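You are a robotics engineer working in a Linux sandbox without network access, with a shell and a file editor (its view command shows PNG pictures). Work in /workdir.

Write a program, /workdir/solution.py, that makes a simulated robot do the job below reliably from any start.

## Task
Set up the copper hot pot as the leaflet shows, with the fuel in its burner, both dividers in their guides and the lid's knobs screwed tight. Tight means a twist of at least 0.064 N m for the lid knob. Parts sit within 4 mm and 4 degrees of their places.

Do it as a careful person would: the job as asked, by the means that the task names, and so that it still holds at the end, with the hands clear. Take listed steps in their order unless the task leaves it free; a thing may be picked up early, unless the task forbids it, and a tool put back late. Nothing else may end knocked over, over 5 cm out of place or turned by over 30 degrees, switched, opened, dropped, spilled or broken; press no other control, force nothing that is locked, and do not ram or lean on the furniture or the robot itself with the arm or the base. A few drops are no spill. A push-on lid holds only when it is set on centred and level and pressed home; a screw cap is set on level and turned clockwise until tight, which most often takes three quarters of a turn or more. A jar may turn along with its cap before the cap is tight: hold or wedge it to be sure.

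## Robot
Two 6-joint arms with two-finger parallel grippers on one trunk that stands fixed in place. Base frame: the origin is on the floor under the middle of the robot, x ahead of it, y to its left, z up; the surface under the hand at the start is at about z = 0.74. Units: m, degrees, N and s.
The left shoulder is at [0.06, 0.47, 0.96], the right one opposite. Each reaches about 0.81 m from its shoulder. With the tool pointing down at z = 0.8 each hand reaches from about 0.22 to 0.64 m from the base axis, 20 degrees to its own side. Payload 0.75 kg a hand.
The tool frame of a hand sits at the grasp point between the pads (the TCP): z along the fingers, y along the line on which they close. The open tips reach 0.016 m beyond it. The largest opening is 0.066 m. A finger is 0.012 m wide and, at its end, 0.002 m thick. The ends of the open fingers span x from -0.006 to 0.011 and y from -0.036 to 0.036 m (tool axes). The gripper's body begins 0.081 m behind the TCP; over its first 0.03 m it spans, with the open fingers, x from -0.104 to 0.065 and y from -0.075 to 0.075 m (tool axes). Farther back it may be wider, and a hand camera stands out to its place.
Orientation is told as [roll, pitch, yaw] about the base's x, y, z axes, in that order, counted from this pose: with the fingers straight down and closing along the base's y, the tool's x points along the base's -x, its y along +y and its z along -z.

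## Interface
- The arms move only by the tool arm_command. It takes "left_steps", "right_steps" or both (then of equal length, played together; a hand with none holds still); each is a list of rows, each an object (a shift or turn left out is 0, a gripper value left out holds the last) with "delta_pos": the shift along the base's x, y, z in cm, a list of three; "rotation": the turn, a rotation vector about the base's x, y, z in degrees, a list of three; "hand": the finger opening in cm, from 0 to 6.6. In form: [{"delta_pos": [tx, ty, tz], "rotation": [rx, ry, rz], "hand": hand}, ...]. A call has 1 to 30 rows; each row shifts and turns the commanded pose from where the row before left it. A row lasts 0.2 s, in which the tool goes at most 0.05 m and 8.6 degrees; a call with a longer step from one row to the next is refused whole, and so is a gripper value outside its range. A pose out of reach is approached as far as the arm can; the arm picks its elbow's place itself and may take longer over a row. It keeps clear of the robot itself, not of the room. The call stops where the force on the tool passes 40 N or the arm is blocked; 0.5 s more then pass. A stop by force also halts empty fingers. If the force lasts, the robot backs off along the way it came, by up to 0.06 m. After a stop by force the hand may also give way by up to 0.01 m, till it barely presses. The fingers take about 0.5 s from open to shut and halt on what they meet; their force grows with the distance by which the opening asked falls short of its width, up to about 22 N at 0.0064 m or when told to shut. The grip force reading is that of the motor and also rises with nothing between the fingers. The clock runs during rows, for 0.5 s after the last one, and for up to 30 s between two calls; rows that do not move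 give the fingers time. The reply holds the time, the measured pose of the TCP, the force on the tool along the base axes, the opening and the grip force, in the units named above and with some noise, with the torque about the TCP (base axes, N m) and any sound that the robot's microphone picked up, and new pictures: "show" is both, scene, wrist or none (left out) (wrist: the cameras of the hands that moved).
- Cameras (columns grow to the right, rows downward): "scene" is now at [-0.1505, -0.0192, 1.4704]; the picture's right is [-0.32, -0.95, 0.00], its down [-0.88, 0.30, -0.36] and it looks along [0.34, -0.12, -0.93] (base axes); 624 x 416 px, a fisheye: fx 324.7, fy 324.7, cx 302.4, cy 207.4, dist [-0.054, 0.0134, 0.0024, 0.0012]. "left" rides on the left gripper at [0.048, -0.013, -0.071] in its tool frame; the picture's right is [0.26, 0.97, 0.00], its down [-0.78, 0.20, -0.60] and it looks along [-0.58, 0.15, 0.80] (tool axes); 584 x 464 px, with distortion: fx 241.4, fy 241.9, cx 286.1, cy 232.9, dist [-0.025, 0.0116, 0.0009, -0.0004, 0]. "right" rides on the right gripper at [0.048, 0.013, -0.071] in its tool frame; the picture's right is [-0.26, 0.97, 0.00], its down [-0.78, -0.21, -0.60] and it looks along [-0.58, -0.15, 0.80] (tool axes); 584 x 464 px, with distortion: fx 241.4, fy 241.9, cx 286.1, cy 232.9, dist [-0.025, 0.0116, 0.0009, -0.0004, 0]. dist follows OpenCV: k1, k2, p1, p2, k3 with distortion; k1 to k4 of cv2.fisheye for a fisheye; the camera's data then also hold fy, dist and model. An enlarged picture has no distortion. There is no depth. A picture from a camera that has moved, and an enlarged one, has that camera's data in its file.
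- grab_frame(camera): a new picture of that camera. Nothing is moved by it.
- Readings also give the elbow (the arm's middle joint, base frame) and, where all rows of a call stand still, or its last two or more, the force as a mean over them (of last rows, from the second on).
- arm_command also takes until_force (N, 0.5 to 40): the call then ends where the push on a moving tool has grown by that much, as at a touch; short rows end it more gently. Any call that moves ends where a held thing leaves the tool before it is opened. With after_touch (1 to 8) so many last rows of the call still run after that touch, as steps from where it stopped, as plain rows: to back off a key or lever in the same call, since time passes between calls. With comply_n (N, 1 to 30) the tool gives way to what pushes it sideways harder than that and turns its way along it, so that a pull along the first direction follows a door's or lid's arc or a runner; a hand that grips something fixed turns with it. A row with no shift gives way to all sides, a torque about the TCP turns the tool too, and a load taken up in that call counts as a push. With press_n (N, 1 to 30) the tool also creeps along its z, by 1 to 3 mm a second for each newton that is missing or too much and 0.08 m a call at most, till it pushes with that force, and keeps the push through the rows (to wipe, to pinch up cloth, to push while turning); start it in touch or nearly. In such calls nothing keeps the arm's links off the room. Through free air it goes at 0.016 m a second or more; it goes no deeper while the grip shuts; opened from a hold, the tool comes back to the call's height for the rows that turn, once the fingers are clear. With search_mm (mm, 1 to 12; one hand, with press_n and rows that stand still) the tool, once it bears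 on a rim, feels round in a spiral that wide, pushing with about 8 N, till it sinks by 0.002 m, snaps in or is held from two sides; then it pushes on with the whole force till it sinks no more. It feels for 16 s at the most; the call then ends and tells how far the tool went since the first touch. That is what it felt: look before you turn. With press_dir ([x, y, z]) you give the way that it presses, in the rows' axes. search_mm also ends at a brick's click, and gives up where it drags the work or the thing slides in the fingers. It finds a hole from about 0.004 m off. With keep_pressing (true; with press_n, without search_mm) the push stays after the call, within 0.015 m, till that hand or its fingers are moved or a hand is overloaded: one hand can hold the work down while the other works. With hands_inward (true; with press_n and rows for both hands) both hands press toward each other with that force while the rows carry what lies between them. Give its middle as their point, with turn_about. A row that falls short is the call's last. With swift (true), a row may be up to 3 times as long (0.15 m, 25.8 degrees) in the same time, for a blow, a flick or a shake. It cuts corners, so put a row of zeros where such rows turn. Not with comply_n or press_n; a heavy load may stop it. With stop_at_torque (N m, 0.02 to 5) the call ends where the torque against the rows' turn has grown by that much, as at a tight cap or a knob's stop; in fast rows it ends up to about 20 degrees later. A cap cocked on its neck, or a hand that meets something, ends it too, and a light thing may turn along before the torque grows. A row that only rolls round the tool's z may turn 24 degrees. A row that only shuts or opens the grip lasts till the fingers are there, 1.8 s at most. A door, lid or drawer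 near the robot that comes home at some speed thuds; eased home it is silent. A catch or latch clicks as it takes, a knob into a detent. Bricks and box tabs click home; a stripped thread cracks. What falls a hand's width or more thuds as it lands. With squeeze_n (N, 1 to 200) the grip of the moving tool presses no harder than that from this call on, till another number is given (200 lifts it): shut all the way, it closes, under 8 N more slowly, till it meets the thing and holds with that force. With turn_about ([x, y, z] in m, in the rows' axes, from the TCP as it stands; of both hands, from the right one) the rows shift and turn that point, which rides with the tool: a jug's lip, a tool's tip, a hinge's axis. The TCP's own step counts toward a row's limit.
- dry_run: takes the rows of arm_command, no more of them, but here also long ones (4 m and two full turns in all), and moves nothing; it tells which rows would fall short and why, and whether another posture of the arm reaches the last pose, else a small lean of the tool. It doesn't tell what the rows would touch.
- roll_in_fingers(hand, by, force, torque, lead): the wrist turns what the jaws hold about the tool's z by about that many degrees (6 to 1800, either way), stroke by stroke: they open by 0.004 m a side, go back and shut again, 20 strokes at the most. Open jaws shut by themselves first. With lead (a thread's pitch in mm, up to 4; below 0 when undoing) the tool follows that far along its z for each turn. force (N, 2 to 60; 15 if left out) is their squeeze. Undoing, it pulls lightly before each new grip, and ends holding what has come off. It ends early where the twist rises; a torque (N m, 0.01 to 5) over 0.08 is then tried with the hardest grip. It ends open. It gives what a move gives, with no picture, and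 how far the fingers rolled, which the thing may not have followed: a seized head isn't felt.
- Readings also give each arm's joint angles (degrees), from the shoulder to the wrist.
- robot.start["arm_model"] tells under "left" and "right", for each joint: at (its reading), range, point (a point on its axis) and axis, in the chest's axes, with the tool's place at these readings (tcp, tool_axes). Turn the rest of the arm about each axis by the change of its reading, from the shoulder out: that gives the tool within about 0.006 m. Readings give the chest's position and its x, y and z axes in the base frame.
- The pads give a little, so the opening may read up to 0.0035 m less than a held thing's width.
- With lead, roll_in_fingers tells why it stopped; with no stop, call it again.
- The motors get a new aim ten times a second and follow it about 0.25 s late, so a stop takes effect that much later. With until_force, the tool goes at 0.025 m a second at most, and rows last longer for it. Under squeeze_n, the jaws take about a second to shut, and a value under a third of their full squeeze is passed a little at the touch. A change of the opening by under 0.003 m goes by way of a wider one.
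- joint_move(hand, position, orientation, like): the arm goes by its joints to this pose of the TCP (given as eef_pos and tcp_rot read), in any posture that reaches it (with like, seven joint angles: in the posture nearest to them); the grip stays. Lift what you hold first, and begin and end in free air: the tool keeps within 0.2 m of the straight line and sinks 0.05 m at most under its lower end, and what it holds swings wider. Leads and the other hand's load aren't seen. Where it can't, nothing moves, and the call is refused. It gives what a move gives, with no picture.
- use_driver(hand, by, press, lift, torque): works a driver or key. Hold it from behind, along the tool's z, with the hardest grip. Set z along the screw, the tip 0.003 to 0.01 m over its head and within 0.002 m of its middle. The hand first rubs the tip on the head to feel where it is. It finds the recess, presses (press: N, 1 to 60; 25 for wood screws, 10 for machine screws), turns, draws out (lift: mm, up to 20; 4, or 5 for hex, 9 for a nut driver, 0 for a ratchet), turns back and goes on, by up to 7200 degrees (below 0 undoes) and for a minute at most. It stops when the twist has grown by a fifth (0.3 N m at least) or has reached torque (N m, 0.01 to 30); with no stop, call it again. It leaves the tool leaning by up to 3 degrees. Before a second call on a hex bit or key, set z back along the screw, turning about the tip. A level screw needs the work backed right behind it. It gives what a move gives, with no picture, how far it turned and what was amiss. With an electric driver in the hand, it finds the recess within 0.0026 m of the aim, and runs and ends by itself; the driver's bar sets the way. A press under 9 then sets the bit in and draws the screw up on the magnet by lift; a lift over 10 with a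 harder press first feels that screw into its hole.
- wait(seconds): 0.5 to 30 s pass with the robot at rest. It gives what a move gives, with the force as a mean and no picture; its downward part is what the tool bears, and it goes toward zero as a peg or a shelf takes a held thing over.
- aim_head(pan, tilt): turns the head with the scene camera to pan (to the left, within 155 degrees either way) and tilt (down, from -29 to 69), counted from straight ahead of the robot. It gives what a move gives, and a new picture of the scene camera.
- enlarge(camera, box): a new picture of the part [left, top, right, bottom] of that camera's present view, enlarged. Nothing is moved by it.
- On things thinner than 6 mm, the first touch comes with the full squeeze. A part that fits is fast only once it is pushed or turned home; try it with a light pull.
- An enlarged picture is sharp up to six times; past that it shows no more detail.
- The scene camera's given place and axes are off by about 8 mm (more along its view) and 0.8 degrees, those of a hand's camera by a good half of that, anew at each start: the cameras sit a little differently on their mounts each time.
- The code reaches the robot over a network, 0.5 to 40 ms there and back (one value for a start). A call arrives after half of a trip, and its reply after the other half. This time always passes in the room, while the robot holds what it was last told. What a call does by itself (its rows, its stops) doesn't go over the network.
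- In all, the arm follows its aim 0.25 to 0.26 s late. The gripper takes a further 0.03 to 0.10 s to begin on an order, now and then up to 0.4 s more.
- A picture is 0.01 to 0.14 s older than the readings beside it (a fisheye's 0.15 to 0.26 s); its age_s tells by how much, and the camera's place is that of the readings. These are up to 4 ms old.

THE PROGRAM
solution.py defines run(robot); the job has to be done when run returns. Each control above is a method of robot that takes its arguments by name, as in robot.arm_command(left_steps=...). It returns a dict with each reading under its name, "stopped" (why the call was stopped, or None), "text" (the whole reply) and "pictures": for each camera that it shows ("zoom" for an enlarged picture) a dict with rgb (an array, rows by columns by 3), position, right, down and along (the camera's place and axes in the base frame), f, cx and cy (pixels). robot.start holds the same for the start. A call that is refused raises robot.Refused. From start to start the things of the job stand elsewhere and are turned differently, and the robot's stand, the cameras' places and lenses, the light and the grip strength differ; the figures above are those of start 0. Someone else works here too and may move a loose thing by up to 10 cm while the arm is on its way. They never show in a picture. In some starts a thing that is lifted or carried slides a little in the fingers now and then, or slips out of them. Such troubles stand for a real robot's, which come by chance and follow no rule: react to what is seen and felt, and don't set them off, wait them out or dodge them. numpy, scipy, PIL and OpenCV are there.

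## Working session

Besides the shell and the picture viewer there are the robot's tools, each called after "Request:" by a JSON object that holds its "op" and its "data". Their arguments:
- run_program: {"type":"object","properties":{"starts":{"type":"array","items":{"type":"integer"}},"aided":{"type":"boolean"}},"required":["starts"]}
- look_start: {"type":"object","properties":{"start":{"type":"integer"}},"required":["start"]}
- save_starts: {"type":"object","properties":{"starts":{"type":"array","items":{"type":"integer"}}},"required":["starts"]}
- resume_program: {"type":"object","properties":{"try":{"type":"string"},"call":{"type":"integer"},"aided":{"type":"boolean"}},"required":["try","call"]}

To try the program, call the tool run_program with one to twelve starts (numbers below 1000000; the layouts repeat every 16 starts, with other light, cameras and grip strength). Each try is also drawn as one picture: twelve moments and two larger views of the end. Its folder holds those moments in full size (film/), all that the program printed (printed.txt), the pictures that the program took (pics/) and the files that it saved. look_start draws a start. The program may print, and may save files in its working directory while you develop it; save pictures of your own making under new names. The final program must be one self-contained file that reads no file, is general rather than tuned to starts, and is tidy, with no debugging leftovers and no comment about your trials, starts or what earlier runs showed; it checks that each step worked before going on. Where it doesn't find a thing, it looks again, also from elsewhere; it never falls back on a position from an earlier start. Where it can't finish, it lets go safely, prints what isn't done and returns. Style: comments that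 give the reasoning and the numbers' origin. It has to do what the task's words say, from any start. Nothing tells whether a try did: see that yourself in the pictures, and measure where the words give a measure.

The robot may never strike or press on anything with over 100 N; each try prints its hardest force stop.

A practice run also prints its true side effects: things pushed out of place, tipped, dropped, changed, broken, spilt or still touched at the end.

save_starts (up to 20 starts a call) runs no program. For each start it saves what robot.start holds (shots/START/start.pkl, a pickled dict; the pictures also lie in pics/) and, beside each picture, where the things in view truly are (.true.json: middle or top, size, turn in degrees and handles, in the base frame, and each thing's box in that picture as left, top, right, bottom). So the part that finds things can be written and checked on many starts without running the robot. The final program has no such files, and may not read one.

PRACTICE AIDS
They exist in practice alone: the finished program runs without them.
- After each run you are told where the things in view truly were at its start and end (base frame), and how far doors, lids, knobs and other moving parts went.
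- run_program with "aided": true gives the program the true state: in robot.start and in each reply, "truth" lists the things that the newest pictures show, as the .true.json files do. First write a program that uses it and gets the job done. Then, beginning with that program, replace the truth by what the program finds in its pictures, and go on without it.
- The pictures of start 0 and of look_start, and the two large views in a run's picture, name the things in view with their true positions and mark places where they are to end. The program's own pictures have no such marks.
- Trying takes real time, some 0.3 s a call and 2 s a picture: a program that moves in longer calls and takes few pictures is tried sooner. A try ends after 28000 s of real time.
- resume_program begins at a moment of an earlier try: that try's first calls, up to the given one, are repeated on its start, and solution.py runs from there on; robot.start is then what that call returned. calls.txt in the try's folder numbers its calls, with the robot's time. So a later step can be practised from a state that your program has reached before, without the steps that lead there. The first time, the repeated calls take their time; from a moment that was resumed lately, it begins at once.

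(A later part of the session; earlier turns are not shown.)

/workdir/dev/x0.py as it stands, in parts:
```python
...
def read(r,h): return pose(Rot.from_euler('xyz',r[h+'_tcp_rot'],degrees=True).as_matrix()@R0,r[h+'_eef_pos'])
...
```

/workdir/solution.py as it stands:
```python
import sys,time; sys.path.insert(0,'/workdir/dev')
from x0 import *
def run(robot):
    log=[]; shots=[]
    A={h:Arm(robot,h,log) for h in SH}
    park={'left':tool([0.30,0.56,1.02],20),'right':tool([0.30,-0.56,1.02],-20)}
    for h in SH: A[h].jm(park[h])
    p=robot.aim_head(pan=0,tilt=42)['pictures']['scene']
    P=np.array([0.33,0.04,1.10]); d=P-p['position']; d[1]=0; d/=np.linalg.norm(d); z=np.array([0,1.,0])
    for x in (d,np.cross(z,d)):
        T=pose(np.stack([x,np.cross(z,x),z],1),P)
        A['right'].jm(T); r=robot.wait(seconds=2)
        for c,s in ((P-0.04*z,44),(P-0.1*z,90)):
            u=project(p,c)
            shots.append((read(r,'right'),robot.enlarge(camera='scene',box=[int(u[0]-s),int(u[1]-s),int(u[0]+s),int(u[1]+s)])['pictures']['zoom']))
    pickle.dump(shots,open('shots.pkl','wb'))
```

View /workdir/pics/m.png

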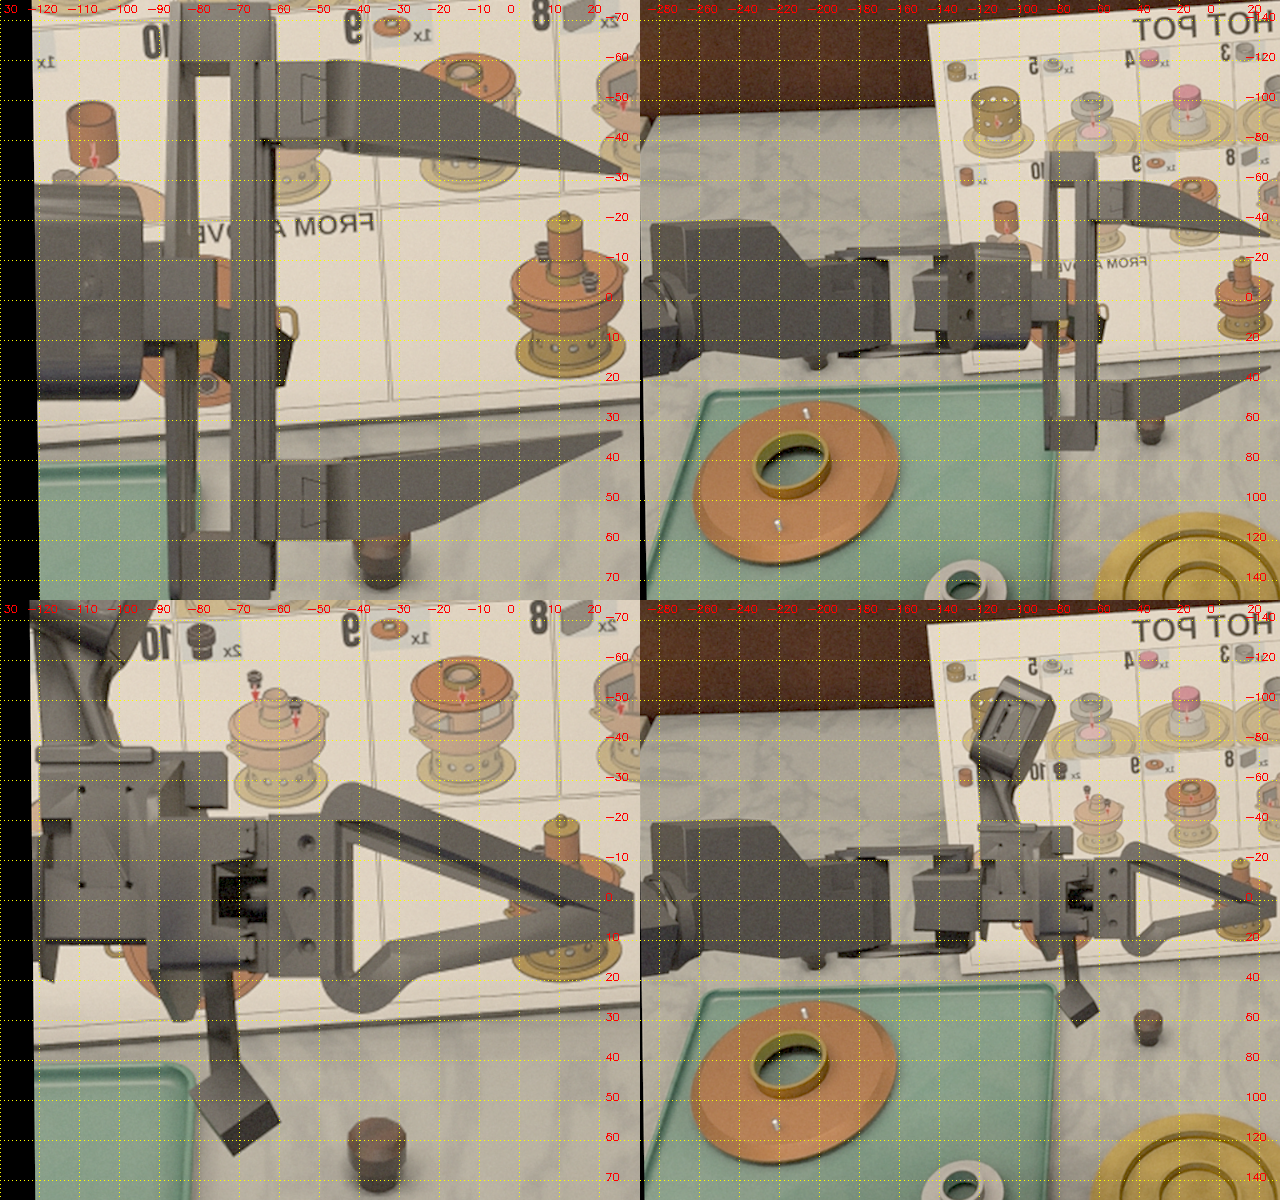

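```bash
cd /workdir; mkdir -p src
cat > src/10_geometry.py <<'E'
import itertools

import cv2
import numpy as np
from scipy import ndimage
from scipy.spatial.transform import Rotation

MM = 1e-3
DEG = np.pi / 180
UP = np.array([0.0, 0.0, 1.0])


# ---------------------------------------------------------------- poses

def rot(vector):
    return Rotation.from_rotvec(vector).as_matrix()


def rot_y(angle):
    c, s = np.cos(angle), np.sin(angle)
    return np.array([[c, 0, s], [0, 1, 0], [-s, 0, c]])


def rot_z(angle):
    c, s = np.cos(angle), np.sin(angle)
    return np.array([[c, -s, 0], [s, c, 0], [0, 0, 1]])


def pose(position, axes=None):
    T = np.eye(4)
    T[:3, 3] = position
    if axes is not None:
        T[:3, :3] = axes
    return T


def inverse(T):
    return pose(-T[:3, 3] @ T[:3, :3], T[:3, :3].T)


def apply(T, points):
    return np.asarray(points) @ T[:3, :3].T + T[:3, 3]


def shifted(T, shift):
    return pose(T[:3, 3] + shift, T[:3, :3])


def nudged(T, twist):
    """T shifted by twist[:3] and turned about its own origin by twist[3:], in outer axes."""
    return pose(T[:3, 3] + twist[:3], rot(twist[3:]) @ T[:3, :3])


def twist_between(A, B):
    """The twist that nudges A onto B."""
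    turn = Rotation.from_matrix(B[:3, :3] @ A[:3, :3].T).as_rotvec()
    return np.concatenate([B[:3, 3] - A[:3, 3], turn])


def yaw_of(T):
    return np.arctan2(T[1, 0] - T[0, 1], T[0, 0] + T[1, 1])


def tilt_of(T):
    return np.arccos(np.clip(T[2, 2], -1, 1))


def wrapped(angle, period=2 * np.pi):
    return (angle + period / 2) % period - period / 2


def length(vectors):
    return np.linalg.norm(vectors, axis=-1)


def unit(vectors):
    return vectors / (length(vectors)[..., None] + 1e-12)
E
cat > src/20_solids.py <<'E'


# ---------------------------------------------------------------- solids
# Each solid tells its edges as seen from an eye, and which sight lines it cuts.
# Sizes are given in mm and kept in m.

GRAZE = 0.4 * MM    # a sight line that leaves a solid within this distance only starts on it


def line_points(a, b, spacing):
    count = int(np.clip(length(b - a) / spacing, 2, 40))
    share = (np.arange(count)[:, None] + 0.5) / count
    return a + share * (b - a), np.tile(unit(b - a), (count, 1))


class Lathe:
    """A solid of revolution about z.

    profile: corners (r, z) round its section; rings: the corners that show as
    crisp circles; walls: the corners at which a side begins whose outline shows.
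    """

    def __init__(self, profile, rings=(), walls=()):
        self.profile = np.array(profile, float) * MM
        self.rings, self.walls = rings, walls

    def edges(self, eye, spacing):
        bearing, reach = np.arctan2(eye[1], eye[0]), np.hypot(eye[0], eye[1])
        for i in self.rings:
            r, z = self.profile[i]
            count = int(np.clip(2 * np.pi * r / spacing, 12, 200))
            a = bearing + np.arange(count) * 2 * np.pi / count
            c, s = np.cos(a), np.sin(a)
            yield np.stack([r * c, r * s, z + 0 * a], 1), np.stack([-s, c, 0 * a], 1)
        for i in self.walls:
            (r0, z0), (r1, z1) = self.profile[i], self.profile[i + 1]
            cosine = (r0 + (r1 - r0) * (eye[2] - z0) / (z1 - z0)) / (reach + 1e-9)
            for side in (-1, 1) if abs(cosine) < 0.95 else ():
                a = bearing + side * np.arccos(cosine)
                out = np.array([np.cos(a), np.sin(a), 0])
                yield line_points(r0 * out + z0 * UP, r1 * out + z1 * UP, spacing)

    def hides(self, points, eye):
        span = length(eye - points)[:, None]
        way = (eye - points) / span
        r0, z0 = self.profile.T
        r1, z1 = np.roll(self.profile, -1, 0).T
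        z1 = np.where(np.abs(z1 - z0) < 1e-6, z0 + 1e-6, z1)    # a flat side as a very blunt cone
        slope = (r1 - r0) / (z1 - z0)
        radius, growth = r0 + slope * (points[:, 2:] - z0), slope * way[:, 2:]
        a = (way[:, :2] ** 2).sum(1)[:, None] - growth ** 2
        b = (way[:, :2] * points[:, :2]).sum(1)[:, None] - radius * growth
        c = (points[:, :2] ** 2).sum(1)[:, None] - radius ** 2
        hidden = np.zeros(len(points), bool)
        with np.errstate(invalid="ignore", divide="ignore"):
            root = np.sqrt(b * b - a * c)
            for t in ((-b - root) / a, (-b + root) / a):
                share = (points[:, 2:] + t * way[:, 2:] - z0) / (z1 - z0)
                hidden |= ((t > GRAZE) & (t < span) & (share >= 0) & (share <= 1)).any(1)
        return hidden


class Block:
    """A convex solid with six flat faces: a rectangle (x0, x1, y0, y1) at each of two heights."""

    FACES = ((0, 1, 2), (4, 5, 6), (0, 1, 4), (1, 2, 5), (2, 3, 6), (3, 0, 7))
    TOP = ((4, 5), (5, 6), (6, 7), (7, 4))
    SIDES = ((0, 4), (1, 5), (2, 6), (3, 7))
    FOOT = ((0, 1), (1, 2), (2, 3), (3, 0))

    def __init__(self, z0, z1, lower, upper=None, lines=()):
        corners = []
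        for z, (x0, x1, y0, y1) in ((z0, lower), (z1, upper or lower)):
            corners += [(x0, y0, z), (x1, y0, z), (x1, y1, z), (x0, y1, z)]
        self.corners = p = np.array(corners, float) * MM
        self.lines = lines
        i, j, k = np.array(self.FACES).T
        normals = unit(np.cross(p[j] - p[i], p[k] - p[i]) * 1e6)
        self.normals = normals * np.sign((normals * (p[i] - p.mean(0))).sum(1))[:, None]
        self.levels = (self.normals * p[i]).sum(1)

    def edges(self, eye, spacing):
        for i, j in self.lines:
            yield line_points(self.corners[i], self.corners[j], spacing)

    def hides(self, points, eye):
        span = length(eye - points)
        rate = (eye - points) @ self.normals.T / span[:, None] + 1e-12
        crossing = (self.levels - points @ self.normals.T) / rate
        enter = np.where(rate < 0, crossing, 0).max(1).clip(0)
        leave = np.minimum(np.where(rate > 0, crossing, 9).min(1), span)
        return leave - enter > GRAZE


class Rod:
    """A thin round bar; with no radius, a plain line."""

    def __init__(self, a, b, radius=0.0):
        self.a, self.b, self.radius = np.array(a) * MM, np.array(b) * MM, radius * MM

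    def edges(self, eye, spacing):
        aside = self.radius * unit(np.cross(self.b - self.a, eye - self.a))
        for side in (-1, 1) if self.radius else (0,):
            yield line_points(self.a + side * aside, self.b + side * aside, spacing)

    def hides(self, points, eye):
        return np.zeros(len(points), bool)


class Body:
    """Something with a pose, made of solids."""

    def __init__(self, T, solids=(), middle=(0, 0, 0), span=0.0):
        self.T, self.solids = T, solids
        self.middle, self.span = np.array(middle, float), span    # a ball that holds it all

    @property
    def at(self):
        return self.T[:3, 3]

    def hides(self, points, eye):
        back = inverse(self.T)
        points, eye = apply(back, points), apply(back, eye)
        hidden = np.zeros(len(points), bool)
        near = length(np.cross(self.middle - eye, unit(points - eye))) < self.span
        for solid in self.solids if near.any() else ():
            hidden[near] |= solid.hides(points[near], eye)
        return hidden
E
cat > src/30_vision.py <<'E'


# ---------------------------------------------------------------- pictures and edge fitting

def told_pose(picture):
    """The camera's pose as the robot tells it."""
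    axes = np.stack([picture["right"], picture["down"], picture["along"]], 1)
    u, _, v = np.linalg.svd(axes)
    return pose(picture["position"], u @ v)


def sample(image, pixels, how=cv2.INTER_LINEAR):
    """The image's values at an array of (column, row) places."""
    flat = np.asarray(pixels, np.float32).reshape(-1, 2)
    grid = np.pad(flat, ((0, 1024 - len(flat) % 1024), (0, 0))).reshape(-1, 1024, 2)
    values = cv2.remap(image, grid, None, how, borderMode=cv2.BORDER_REPLICATE)
    values = values.reshape((-1,) + image.shape[2:])[:len(flat)]
    return values.reshape(np.shape(pixels)[:-1] + image.shape[2:])


class View:
    """A picture, taken by a camera that sits at `mount` on the body `carrier`."""

    def __init__(self, picture, carrier, mount):
        self.picture, self.carrier, self.mount = picture, carrier, mount
        self.focal = np.array([picture["f"], picture.get("fy", picture["f"])])
        self.centre = np.array([picture["cx"], picture["cy"]]) + PIXEL_ORIGIN
        self.size = np.array(picture["rgb"].shape[1::-1])
        self.image = cv2.GaussianBlur(picture["rgb"].astype(np.float32), (0, 0), 0.7)
        dx = cv2.Sobel(self.image, cv2.CV_32F, 1, 0, scale=1 / 8)
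        dy = cv2.Sobel(self.image, cv2.CV_32F, 0, 1, scale=1 / 8)
        xx, yy, xy = (dx * dx).sum(2), (dy * dy).sum(2), (dx * dy).sum(2)
        self.grain = max(float(np.sqrt(np.median(xx + yy))), 0.6)
        # The direction of the local edge as a doubled angle, faded out where it is near the grain.
        # Shiny metal shows either side of an edge as the brighter one, so the sign is dropped.
        self.grooves = np.dstack([xx - yy, 2 * xy]) / (xx + yy + (2.5 * self.grain) ** 2)[..., None]

    @property
    def T(self):
        return self.carrier.T @ self.mount

    def pixels_of(self, local):
        """Pixels of points given in the camera's own axes."""
        flat = local[..., :2] / np.maximum(local[..., 2:], 1e-3)
        square = (flat ** 2).sum(-1, keepdims=True)
        k = self.picture.get("dist")
        if self.picture.get("model") == "fisheye":
            radius = np.sqrt(square) + 1e-12
            a = np.arctan(radius)
            flat = flat * a * np.polyval([k[3], k[2], k[1], k[0], 1], a * a) / radius
        elif k is not None:
            skew = np.array([k[3], k[2]])
            bulge = np.polyval([k[4], k[1], k[0], 1], square) + 2 * (flat @ skew)[..., None]
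            flat = flat * bulge + skew * square
        return self.centre + self.focal * flat

    def project(self, points):
        return self.pixels_of(apply(inverse(self.T), points))

    def shows(self, pixels, border=3):
        return ((pixels > border) & (pixels < self.size - 1 - border)).all(-1)


class Outline:
    """The edge points of a body that a view should show, `gap` pixels apart."""

    def __init__(self, view, body, others=(), gap=5.0, border=3):
        self.view, self.body = view, body
        eye = view.T[:3, 3]
        own_eye = apply(inverse(body.T), eye)
        self.pixel = max(length(own_eye - body.middle), 0.06) / view.focal[0]    # m a pixel
        curves = [c for solid in body.solids for c in solid.edges(own_eye, gap * self.pixel)]
        points, tangents = (np.concatenate(c) for c in zip(*curves))
        curve = np.repeat(np.arange(len(curves)), [len(c[0]) for c in curves])
        world = apply(body.T, points)
        pixels = view.project(world)
        along = view.project(apply(body.T, points + self.pixel * tangents)) - pixels
        keep = view.shows(pixels, border) & (length(along) > 0.15)
        for other in [body] + [b for b in others if b is not body]:
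            if keep.any():
                keep[keep] = ~other.hides(world[keep], eye)
        self.points, self.pixels, self.curve = points[keep], pixels[keep], curve[keep]
        self.along = unit(along[keep])
        self.normals = self.along[:, ::-1] * [1, -1]

    def __len__(self):
        return len(self.points)

    def agreement(self, pixels):
        """From -1 to 1: how well the picture's edges run like the outline's, laid at `pixels`."""
        nx, ny = self.normals.T
        wanted = np.stack([nx * nx - ny * ny, 2 * nx * ny], 1).astype(np.float32)
        return (sample(self.view.grooves, pixels) * wanted).sum(-1) * self.view.shows(pixels, 1)

    def measure(self, reach):
        """Note each edge of the picture within `reach` pixels across the outline."""
        steps = np.arange(-int(reach) - 2, int(reach) + 3)
        across = self.pixels[:, None] + steps[:, None] * self.normals[:, None]
        strips = [across + s * self.along[:, None] for s in (-1.5, 0, 1.5)]
        colours = sample(self.view.image, np.array(strips), cv2.INTER_CUBIC).mean(0)
        slope = length(colours[:, 2:] - colours[:, :-2]) / 2
        before, peak, after = slope[:, :-2], slope[:, 1:-1], slope[:, 2:]
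        bend = np.minimum(before - 2 * peak + after, -1e-6)
        self.offsets = steps[2:-2] + np.clip(0.5 * (before - after) / bend, -1, 1)
        parallel = self.agreement(across[:, 2:-2].swapaxes(0, 1)).T.clip(0) ** 2
        self.trust = ((peak > before) & (peak >= after)) * parallel
        self.contrast = np.sqrt(peak)

    def misses(self, slack):
        """For the poses as they now are: how far the likeliest edge lies from each point, the
        weight of that reading, its slope against a shift of the point, and the point itself."""
        world = apply(self.body.T, self.points)
        probes = self.view.project(world + np.vstack([np.zeros(3), 1e-5 * np.eye(3)])[:, None])
        moved = ((probes - self.pixels) * self.normals).sum(-1)
        gaps = self.offsets - moved[0][:, None]
        fit = self.trust * np.exp(-0.5 * (gaps / slack) ** 2)
        best = (np.arange(len(world)), (fit * self.contrast).argmax(1))
        return gaps[best], fit[best], (moved[1:] - moved[0]).T / 1e-5, world

    def match(self):
        """The share of the outline that lies on an edge of the picture."""
        if len(self) < 8:
            return 0.0
        slack = max(1.0, 0.4 * MM / self.pixel)
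        self.measure(2 * slack + 1)
        return float(self.misses(slack)[1].mean())


class Belief:
    """What is known of a body's pose before a fit: near T (in `parent`'s frame, if it has one),
    with these spreads in mm along and in degrees about the base's axes."""

    def __init__(self, body, shift, turn, T=None, parent=None):
        self.body, self.parent = body, parent
        if T is None:
            T = body.T if parent is None else inverse(parent.T) @ body.T
        self.T = T.copy()
        self.spread = np.concatenate([np.ones(3) * shift * MM, np.ones(3) * turn * DEG])


def fit_poses(pairs, beliefs, others=(), slacks=(3.0, 1.5, 1.0)):
    """Move the bodies named in `beliefs` (cameras' carriers too) until the outline of each
    (view, body) pair lies on its picture's edges. Returns the pose covariance of each."""
    free = list(dict.fromkeys(b.body for b in beliefs))
    cells = {body: slice(6 * i, 6 * i + 6) for i, body in enumerate(free)}
    size = 6 * len(free)
    for slack in slacks:
        outlines = [o for o in (Outline(v, b, others) for v, b in pairs) if len(o) >= 6]
        for outline in outlines:
            outline.slack = slack * max(1.0, 0.25 * MM / outline.pixel)
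            outline.measure(3 * outline.slack)
        for _ in range(5):
            normal, pull = np.zeros((size, size)), np.zeros(size)
            for outline in outlines:
                miss, weight, slope, world = outline.misses(outline.slack)
                rows = np.zeros((len(miss), size))
                for body, sign in ((outline.body, 1), (outline.view.carrier, -1)):
                    if body in cells:
                        lever = np.cross(world - body.at, slope)
                        rows[:, cells[body]] += sign * np.hstack([slope, lever])
                # Neighbouring points err alike, so each counts for less than its own scatter.
                weight = weight / (0.7 ** 2 + (0.3 * MM / outline.pixel) ** 2)
                normal += rows.T @ (rows * weight[:, None])
                pull += rows.T @ (weight * miss)
            for belief in beliefs:
                rows = np.zeros((6, size))
                rows[:, cells[belief.body]] = np.eye(6)
                wanted = belief.T if belief.parent is None else belief.parent.T @ belief.T
                if belief.parent in cells:
                    carried = np.eye(6)
                    carried[:3, 3:] = np.cross(np.eye(3), wanted[:3, 3] - belief.parent.at).T
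                    rows[:, cells[belief.parent]] = -carried
                weight = belief.spread ** -2.0
                normal += rows.T @ (rows * weight[:, None])
                pull += rows.T @ (weight * twist_between(belief.body.T, wanted))
            step = np.linalg.solve(normal, pull)
            for body in free:
                body.T = nudged(body.T, step[cells[body]])
    covariance = np.linalg.inv(normal)
    return {body: covariance[cells[body], cells[body]] for body in free}


def likely_shifts(outlines, reach, count=3):
    """The shifts in the picture, up to `reach` pixels, that lay the outlines best on its edges."""
    view, reach = outlines[0].view, int(reach)
    grooves = cv2.GaussianBlur(view.grooves, (0, 0), 1.5)
    grooves = np.pad(grooves, ((2 * reach, 2 * reach), (2 * reach, 2 * reach), (0, 0)))
    score = np.zeros((2 * reach + 1, 2 * reach + 1), np.float32)
    for outline in outlines:
        inside = view.shows(outline.pixels, 1 - reach)
        corners = np.round(outline.pixels[inside]).astype(int) + reach
        for (u, v), (nx, ny) in zip(corners, outline.normals[inside]):
            patch = grooves[v:v + 2 * reach + 1, u:u + 2 * reach + 1]
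            score += patch[..., 0] * float(nx * nx - ny * ny) + patch[..., 1] * float(2 * nx * ny)
    rows, columns = np.nonzero(score == ndimage.maximum_filter(score, 5))
    order = np.argsort(-score[rows, columns])[:count]
    return [np.array([columns[i], rows[i]], float) - reach for i in order]
E
cat > dev/lib.py <<'E'
import glob,pickle,sys,json,time
sys.path.insert(0,'/workdir/dev')
PIXEL_ORIGIN=0.0
for _f in sorted(glob.glob('/workdir/src/*.py')):
    exec(compile(open(_f).read(),_f,'exec'),globals())
from plot import plot,grid
def overlay(view,bodies,others=(),scale=1,gap=5,crop=None,gamma=0.8):
    im=view.picture['rgb']; im=(255*(im/255)**gamma).astype('u1')
    im=cv2.resize(im,None,fx=scale,fy=scale,interpolation=cv2.INTER_CUBIC)
    for b in bodies:
        o=Outline(view,b,others,gap)
        if len(o)<8: continue
        o.match(); w=o.misses(max(1.0,0.4*MM/o.pixel))[1]
        for p,k in zip((o.pixels+.5)*scale-.5,w):
            cv2.circle(im,(int(p[0]*16),int(p[1]*16)),10,(0,255,255) if k>0.4 else (255,0,255),-1,cv2.LINE_AA,4)
    return im
E
cat > dev/guess.py <<'E'
from lib import *
G={
'base':[Lathe([(0,0),(80,0),(80,2.5),(60,6),(60,14),(57,14),(57,6),(31.5,6),(31.5,13),(28.5,13),(28.5,6),(0,6)],(2,4,5,8,9))],
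'cup':[Lathe([(0,0),(26,0),(26,28),(23,28),(23,3),(0,3)],(2,3),(1,))],
'tablet':[Lathe([(0,0),(20,0),(20,18.5),(18.5,20),(0,20)],(1,2),(1,))],
'ring':[Lathe([(28,0),(30,0),(30,9),(16,12),(16,22),(13,22),(13,8),(28,6)],(2,4,5))],
'stand':[Lathe([(52,0),(55,0),(55,65),(52,66)],(0,1,2),(1,))],
'pot':[Lathe([(0,0),(50,0),(50,6),(70,6),(80,16),(80,55),(77,55),(77,17),(68,9),(25,9),(25,60),(21,103),(23,105),(20,108),(20,115),(18,119),(17,119),(17,20),(0,20)],(5,6,16),(4,9,10))],
'lid':[Lathe([(79,0),(82,0),(82,3),(74,10),(29,19),(29,30),(26,30),(26,16),(73,7)],(2,3,5,6))],
'pipe':[Lathe([(22,0),(25,0),(25,49),(22,50)],(0,1,2),(1,))],
'cap':[Lathe([(0,0),(20,0),(20,6),(26,6),(26,8),(6.5,15),(6.5,26),(4.5,28),(0,28)],(4,5,7),(5,))],
'knob':[Lathe([(0,0),(9,0),(9,10),(12.3,14),(12.3,23),(9,27),(0,27)],(1,4),(1,3))],
'divider':[Block(0,40,(-24.5,24.5,-2,2),lines=Block.TOP)],
}
def bodies(truth,G=G):
    B=[]
    for t in truth:
        n=t['name'].split()[-1]
        if n in G:
            b=Body(pose([*t['centre'][:2],t['foot_top_z'][0]],rot_z(t['yaw']*DEG)),G[n],(0,0,t['size'][2]/2),length(np.array(t['size']))/2); b.name=n; B.append(b)
    return B
def locate(v,B,others,reach=50):
    T0=v.carrier.T.copy(); best=None
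    for rounds in range(2):
      v.carrier.T=T0
      O=[o for o in (Outline(v,b,others,8) for b in B) if len(o)>5]
      for s in likely_shifts(O,reach,3):
        v.carrier.T=T0.copy()
        P=np.concatenate([apply(o.body.T,o.points) for o in O]); U=np.concatenate([o.pixels for o in O])+s
        for it in range(3):
            T1=v.carrier.T; u0=v.project(P); J=[]
            for k in range(6):
                v.carrier.T=nudged(T1,1e-5*np.eye(6)[k]); J.append((v.project(P)-u0).mean(0)/1e-5)
            J=np.array(J).T; S=np.diag([.006**2]*3+[.04**2]*3)
            v.carrier.T=nudged(T1,S@J.T@np.linalg.solve(J@S@J.T,(U-u0).mean(0)))
        fit_poses([(v,b) for b in B],[Belief(v.carrier,15,5,T0)],others,(6,4,3,2,1.5,1))
        OO=[Outline(v,b,others) for b in B]; m=sum(o.match()*len(o) for o in OO)/sum(len(o) for o in OO)
        if best is None or m>best[0]: best=(m,v.carrier.T.copy())
      T0=best[1]
      if best[0]>0.5: break
    v.carrier.T=best[1]; return best[0]
def fingers(op,m=3):
    h=op/MM/2
    return [Block(-52,16+m,(-27-m,27+m,s*(h+6-m),s*(h+30+m)),(-2.5-m,6.5+m,s*(h-m),s*(h+1.5+m))) for s in (-1,1)]+[Block(-72,-52,(-27,27,s*(h+6-m),s*(h+30))) for s in (-1,1)]
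if __name__=='__main__':
  out={}
  for s in (0,5):
    truth,shots=pickle.load(open(f'/workdir/runs/007_start{s}/shots.pkl','rb')); B=bodies(truth); ims=[]
    for i,x in enumerate(shots):
        if x['name']=='fingers': continue
        p=x['pics'][0]
        if x['h']=='scene': c=Body(told_pose(p)); M=np.eye(4)
        else: c=Body(x['read'].copy(),fingers(0.066),(0,0,-0.03),0.2); M=inverse(x['read'])@told_pose(p)
        T0=c.T.copy(); v=View(p,c,M); t=time.time(); m=locate(v,B,B+[c])
        d=twist_between(T0,c.T); out[s,i]=(c.T,M,m)
        print(s,i,x['h'][0],x['name'].split()[-1],'%.2f'%m,np.round(d[:3]/MM),np.round(d[3:]/DEG,1),'%.1fs'%(time.time()-t))
        ims.append(overlay(v,B,B+[c]))
    if s==0: grid([ims[k] for k in (0,1,8,12,20,29)],3,'/workdir/pics/m.png')
  pickle.dump(out,open('/workdir/dev/poses007.pkl','wb'))
E
cd dev; python3 guess.py | awk 'NR<=40 || NR%3==0'
```

```text
0 0 s all 0.59 [ 1. -9. 22.] [-0.7  1.3  0.4] 0.6s
0 1 l base 0.55 [ -2.   0. -12.] [ 1.3 -2.3 -1.5] 0.5s
0 2 l base 0.55 [ -4.  -1. -12.] [ 2.2 -2.3 -2.3] 0.5s
0 3 l base 0.39 [2. 8. 7.] [-2.8 -2.  -2.8] 1.0s
0 4 l stand 0.52 [ 4. -2. -5.] [ 3.5  1.2 -2.6] 0.3s
0 5 l stand 0.51 [-3. -0. -6.] [ 2.9  1.2 -2.7] 0.7s
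0 6 l stand 0.44 [  7. -10.  -1.] [ 2.4 -1.3  3.5] 0.6s
0 7 l pot 0.69 [  2.  -1. -12.] [ 2.6  0.7 -2. ] 0.3s
0 8 l pot 0.51 [ -2.  -3. -12.] [ 2.9  0.3 -2.5] 0.6s
0 9 l pot 0.61 [  7.  -3. -11.] [ 2.7 -0.  -2.4] 0.2s
0 10 l pot 0.53 [ 8. -9. -1.] [ 3.   1.  -2.9] 0.4s
0 11 l divider 0.57 [ 1. -1. -9.] [ 2.2 -1.3 -2.6] 1.1s
0 12 l divider 0.47 [ 1. -4. -6.] [ 2.9  0.6 -2.7] 1.3s
0 13 l divider 0.55 [ 7. -3. -5.] [ 1.  -1.2 -2.9] 0.4s
0 14 l divider 0.59 [  0.  -1. -10.] [ 2.6 -1.4 -2.6] 0.4s
0 15 l divider 0.49 [-1. -1. -8.] [ 2.5 -0.3 -2.9] 1.5s
0 16 l divider 0.52 [ 6. -3. -3.] [ 1.2 -0.4 -2.7] 0.4s
0 23 r base 0.57 [ 4. -0.  3.] [-1.7 -0.5 -1.7] 0.5s
0 24 r base 0.51 [-0.  2.  3.] [-1.1 -0.  -1.5] 0.5s
0 25 r cup 0.52 [ 6. -2.  5.] [ 0.8  0.3 -1.2] 0.8s
0 26 r cup 0.65 [ 6. -2.  5.] [-0.4  0.2 -1.4] 0.7s
0 27 r cup 0.52 [2. 3. 4.] [-0.8  1.5 -1.1] 0.9s
0 28 r tablet 0.58 [ 5. -0.  3.] [-0.3 -0.2 -1.2] 0.7s
0 29 r tablet 0.55 [ 6. -2.  6.] [-0.7  0.7 -1.2] 0.7s
0 30 r tablet 0.51 [2. 2. 3.] [-0.4  1.7 -1.3] 0.9s
0 31 r ring 0.65 [4. 2. 2.] [-2.1 -1.1 -1.3] 0.7s
0 32 r ring 0.62 [ 5. -3.  4.] [-0.6  0.3 -1.4] 0.7s
0 33 r ring 0.50 [2. 3. 2.] [-0.6  1.3 -1.3] 1.8s
0 34 r lid 0.70 [ 7. -0.  0.] [-1.6  1.  -1.3] 0.5s
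0 35 r lid 0.51 [ 8. -6.  6.] [ 0.4  2.3 -1.4] 0.5s
0 36 r lid 0.54 [3. 2. 0.] [-0.6  1.4 -1.5] 0.8s
0 37 r pipe 0.49 [6. 0. 3.] [-1.3  0.6 -1.1] 1.4s
0 38 r pipe 0.51 [ 5. -3.  3.] [-0.8  0.7 -1.4] 0.7s
0 39 r pipe 0.50 [2. 2. 3.] [-0.4  1.6 -1.2] 1.0s
0 40 r cap 0.77 [ 5. -2.  2.] [-1.4  1.  -1. ] 0.4s
0 41 r cap 0.69 [ 5. -3.  3.] [-1.8  2.1 -1. ] 0.3s
0 42 r cap 0.52 [4. 3. 4.] [-0.8  1.6 -1.1] 0.7s
0 43 r knob 0.71 [-1. -6.  6.] [ 1.  -1.2 -1.5] 0.3s
0 44 r knob 0.56 [2. 8. 7.] [-5.   0.8 -1. ] 0.4s
5 0 s all 0.65 [11.  1.  9.] [-0.   0.9 -0.9] 0.9s
5 2 l base 0.55 [ 2. -6.  3.] [-0.3 -3.  -3.3] 0.6s
5 5 l cup 0.53 [ 4. -9.  7.] [-1.7 -1.9 -3.8] 0.8s
5 8 l stand 0.63 [ 4. -1.  3.] [ 3.  -2.6 -3.3] 0.4s
5 11 l pot 0.63 [3. 1. 1.] [ 1.8 -2.8 -3.6] 0.4s
5 14 l divider 0.47 [ 6. -3.  6.] [ 1.9 -2.5 -3.7] 2.1s
5 17 l divider 0.47 [ 6. -5.  3.] [ 1.8 -2.3 -3.5] 2.1s
5 26 r tablet 0.51 [0. 3. 4.] [ 5.2  3.4 -1.7] 0.8s
5 29 r ring 0.56 [0. 4. 5.] [ 4.1  4.4 -2.8] 0.9s
5 32 r lid 0.56 [ 5.  4. -1.] [ 5.9  3.1 -2.5] 0.5s
5 35 r pipe 0.57 [2. 6. 3.] [ 4.4  2.4 -3.5] 1.0s
5 38 r cap 0.51 [12.  3.  2.] [ 5.9  2.9 -4. ] 0.7s
5 41 r knob 0.55 [6. 3. 1.] [ 6.   5.9 -2.4] 0.6s
```

View /workdir/pics/m.png

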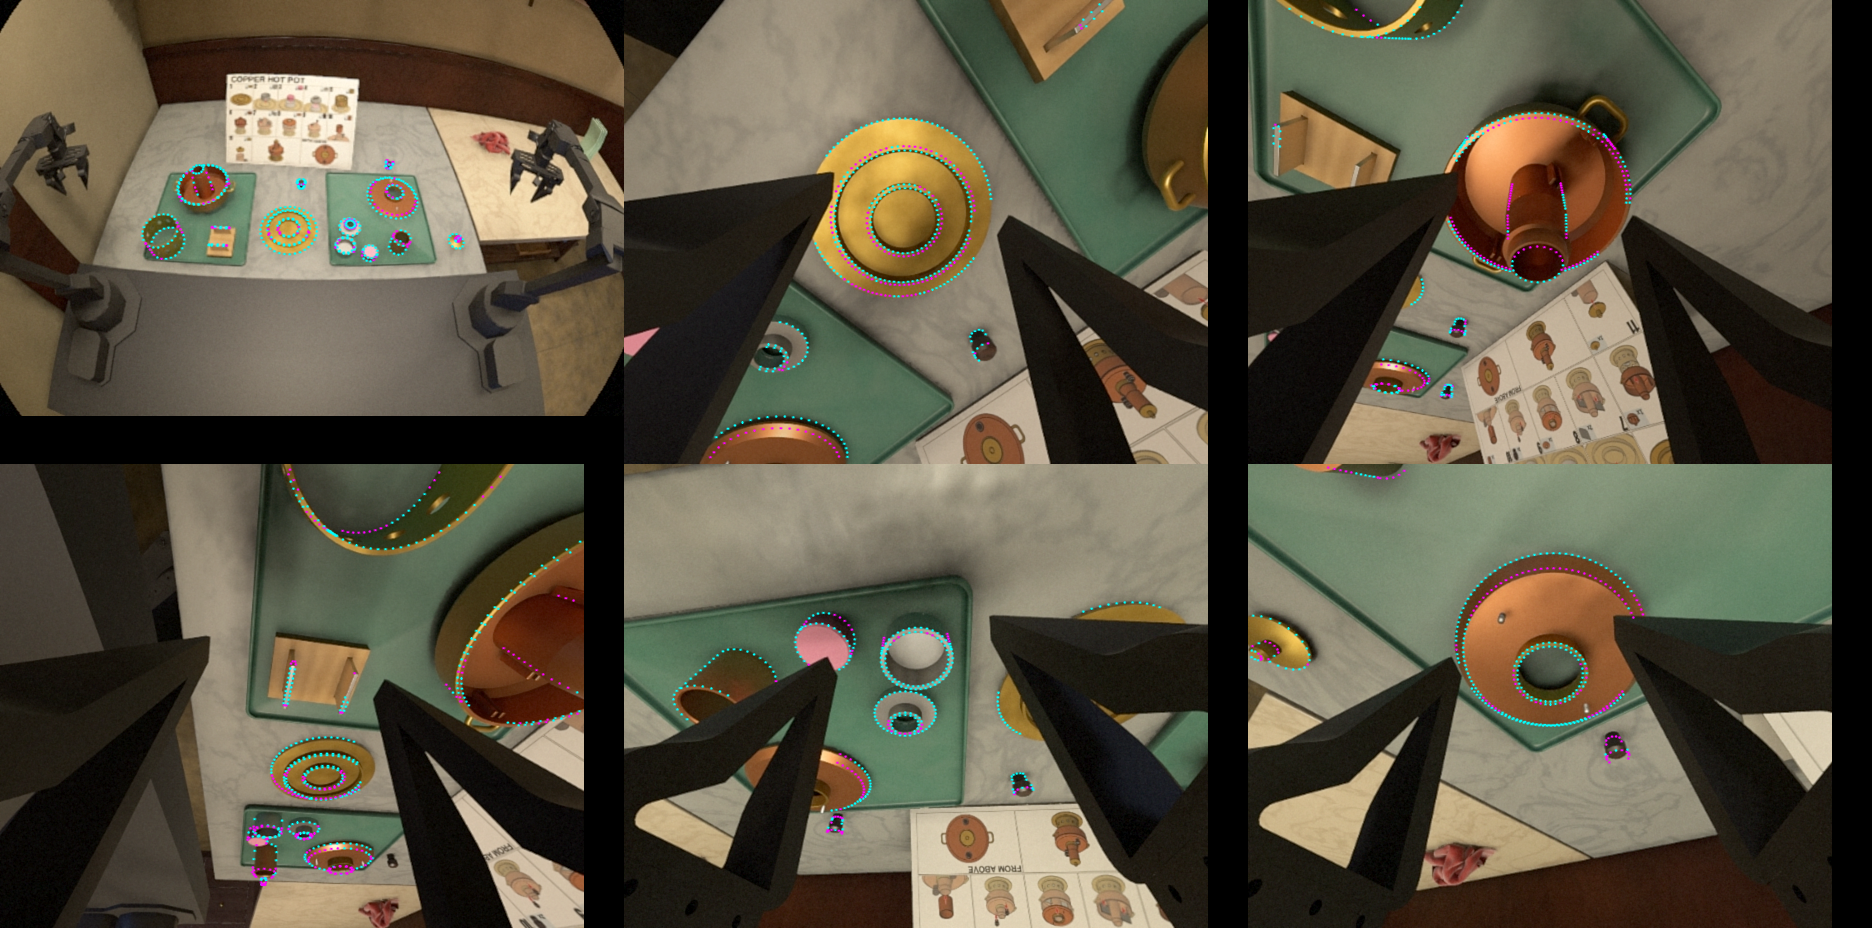

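```bash
cd /workdir/dev; cat > hough.py <<'E'
from guess import *
P=pickle.load(open('poses007.pkl','rb'))
acc={}
for s in (0,5):
    truth,shots=pickle.load(open(f'/workdir/runs/007_start{s}/shots.pkl','rb')); B=bodies(truth)
    for i,x in enumerate(shots):
        n=x['name'].split()[-1]
        if n not in G or n=='divider': continue
        T,M,m=P[s,i]; c=Body(T.copy(),fingers(0.066),(0,0,-0.03),0.2)
        v=View(x['pics'][0],c,M); z=View(x['pics'][1],c,M)
        b=min((b for b in B if b.name==n),key=lambda b:length(v.project(b.at)-[286,200]))
        fit_poses([(v,k) for k in B]+[(z,b)],[Belief(c,15,5)]+[Belief(k,(0.3,0.3,0.2),0.05) for k in B],B+[c],(2,1.5,1))
        rmax,zmax=b.solids[0].profile.max(0)/MM
        st=0.25 if rmax>40 else 0.125
        rs=np.arange(0,rmax+3,st); zs=np.arange(-3,zmax+3,st); a=np.arange(120)*2*np.pi/120
        S=np.zeros((len(zs),len(rs)))
        g=z.image; dx=cv2.Sobel(g,cv2.CV_32F,1,0,scale=1/8); dy=cv2.Sobel(g,cv2.CV_32F,0,1,scale=1/8)
        mag=np.sqrt((dx*dx+dy*dy).sum(2)); thin=(mag/cv2.dilate(mag,np.ones((3,3)))).clip(0,1)**3
        gr=np.nan_to_num(z.grooves*thin[...,None])
        for k,zz in enumerate(zs):
            X=np.stack([rs[:,None]*np.cos(a),rs[:,None]*np.sin(a),zz+0*rs[:,None]*a],-1)*MM
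            u=z.project(apply(b.T,X)); t=unit(np.roll(u,-1,1)-np.roll(u,1,1)); nx,ny=t[...,1],-t[...,0]
            w=sample(gr,u); S[k]=((w[...,0]*(nx*nx-ny*ny)+w[...,1]*2*nx*ny).clip(0)**2).mean(1)
        acc.setdefault(n,[]).append(S)
pickle.dump(acc,open('hough.pkl','wb'))
E
python3 hough.py 2>/dev/null; cat > hough2.py <<'E'
from guess import *
acc=pickle.load(open('hough.pkl','rb')); ims=[]
for n,L in acc.items():
    S=np.mean(L,0); rmax,zmax=G[n][0].profile.max(0)/MM; st=0.25 if rmax>40 else 0.125
    Sg=cv2.GaussianBlur(S,(0,0),0.7)
    pk=np.argwhere((Sg==ndimage.maximum_filter(Sg,7))&(Sg>0.12)); pk=sorted(pk,key=lambda p:-Sg[tuple(p)])[:12]
    print(n,' '.join('(%.1f,%.1f):%.2f'%(p[1]*st,p[0]*st-3,Sg[tuple(p)]) for p in pk))
    im=cv2.cvtColor((255*(S/S.max())).astype('u1')[::-1],cv2.COLOR_GRAY2RGB)
    for r,z in G[n][0].profile/MM: cv2.circle(im,(int(r/st),int(len(S)-1-(z+3)/st)),1,(255,0,0),-1)
    cv2.putText(im,n,(2,12),0,0.45,(255,255,0)); ims.append(im)
ims.sort(key=lambda i:-i.shape[0])
M=np.zeros((520,1340,3),'u1'); x=y=w=0
for i in ims:
    if y+i.shape[0]>520: x+=w+4;y=w=0
    M[y:y+i.shape[0],x:x+i.shape[1]]=i[:,:1340-x]; y+=i.shape[0]+2; w=max(w,i.shape[1])
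grid([cv2.resize(M,None,fx=1.4,fy=1.4)],1,'/workdir/pics/m.png')
E
python3 hough2.py
```

```text
base (28.8,12.5):0.37 (57.5,12.8):0.36 (79.8,4.5):0.31 (27.0,4.2):0.30 (55.5,5.2):0.29 (55.5,9.8):0.26 (26.5,10.0):0.24 (30.0,10.2):0.22 (30.8,4.0):0.21 (31.2,13.0):0.21 (59.2,10.0):0.21 (29.2,0.8):0.20
stand (55.0,65.0):0.27 (53.0,67.0):0.16 (56.0,68.5):0.16 (57.8,65.8):0.15 (52.0,0.2):0.13 (52.0,64.5):0.12
pot (76.8,55.2):0.33 (80.0,55.2):0.31 (81.2,53.8):0.29 (18.5,116.2):0.26 (71.2,6.2):0.24 (80.8,51.0):0.15 (21.5,113.2):0.14 (79.0,50.8):0.13 (26.5,9.0):0.13 (79.5,52.0):0.13 (24.0,106.8):0.13 (79.2,59.5):0.13
cup (26.0,27.9):0.36 (23.2,27.9):0.35 (22.5,27.1):0.27 (24.4,24.5):0.14
tablet (20.0,18.5):0.43 (18.5,20.2):0.34 (20.1,1.6):0.12
ring (30.0,9.1):0.43 (13.1,21.4):0.37 (16.5,21.5):0.19 (16.4,9.1):0.18 (16.5,9.8):0.18 (13.0,6.4):0.16 (14.1,4.6):0.14 (14.9,18.5):0.13 (11.5,11.9):0.12
lid (73.0,11.5):0.37 (82.0,3.2):0.35 (27.0,25.2):0.28 (26.5,29.5):0.26 (30.0,25.5):0.24 (28.8,22.8):0.23 (29.2,30.0):0.19 (28.2,8.0):0.18 (27.5,9.2):0.18 (29.2,9.8):0.14 (28.2,-0.5):0.13 (27.2,1.2):0.13
pipe (25.0,49.1):0.46 (22.6,49.1):0.36 (21.6,48.1):0.32 (23.5,50.9):0.16 (22.8,51.6):0.14 (23.4,46.0):0.13
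cap (26.0,8.1):0.47 (5.0,26.8):0.24 (7.0,24.8):0.17 (7.0,11.8):0.17 (26.8,5.4):0.14 (4.6,28.6):0.13
knob (12.2,23.1):0.15Traceback (most recent call last):
  File "/workdir/dev/hough2.py", line 15, in <module>
    M[y:y+i.shape[0],x:x+i.shape[1]]=i[:,:1340-x]; y+=i.shape[0]+2; w=max(w,i.shape[1])
    ~^^^^^^^^^^^^^^^^^^^^^^^^^^^^^^^
ValueError: could not broadcast input array from shape (144,140,3) into shape (144,0,3)
```

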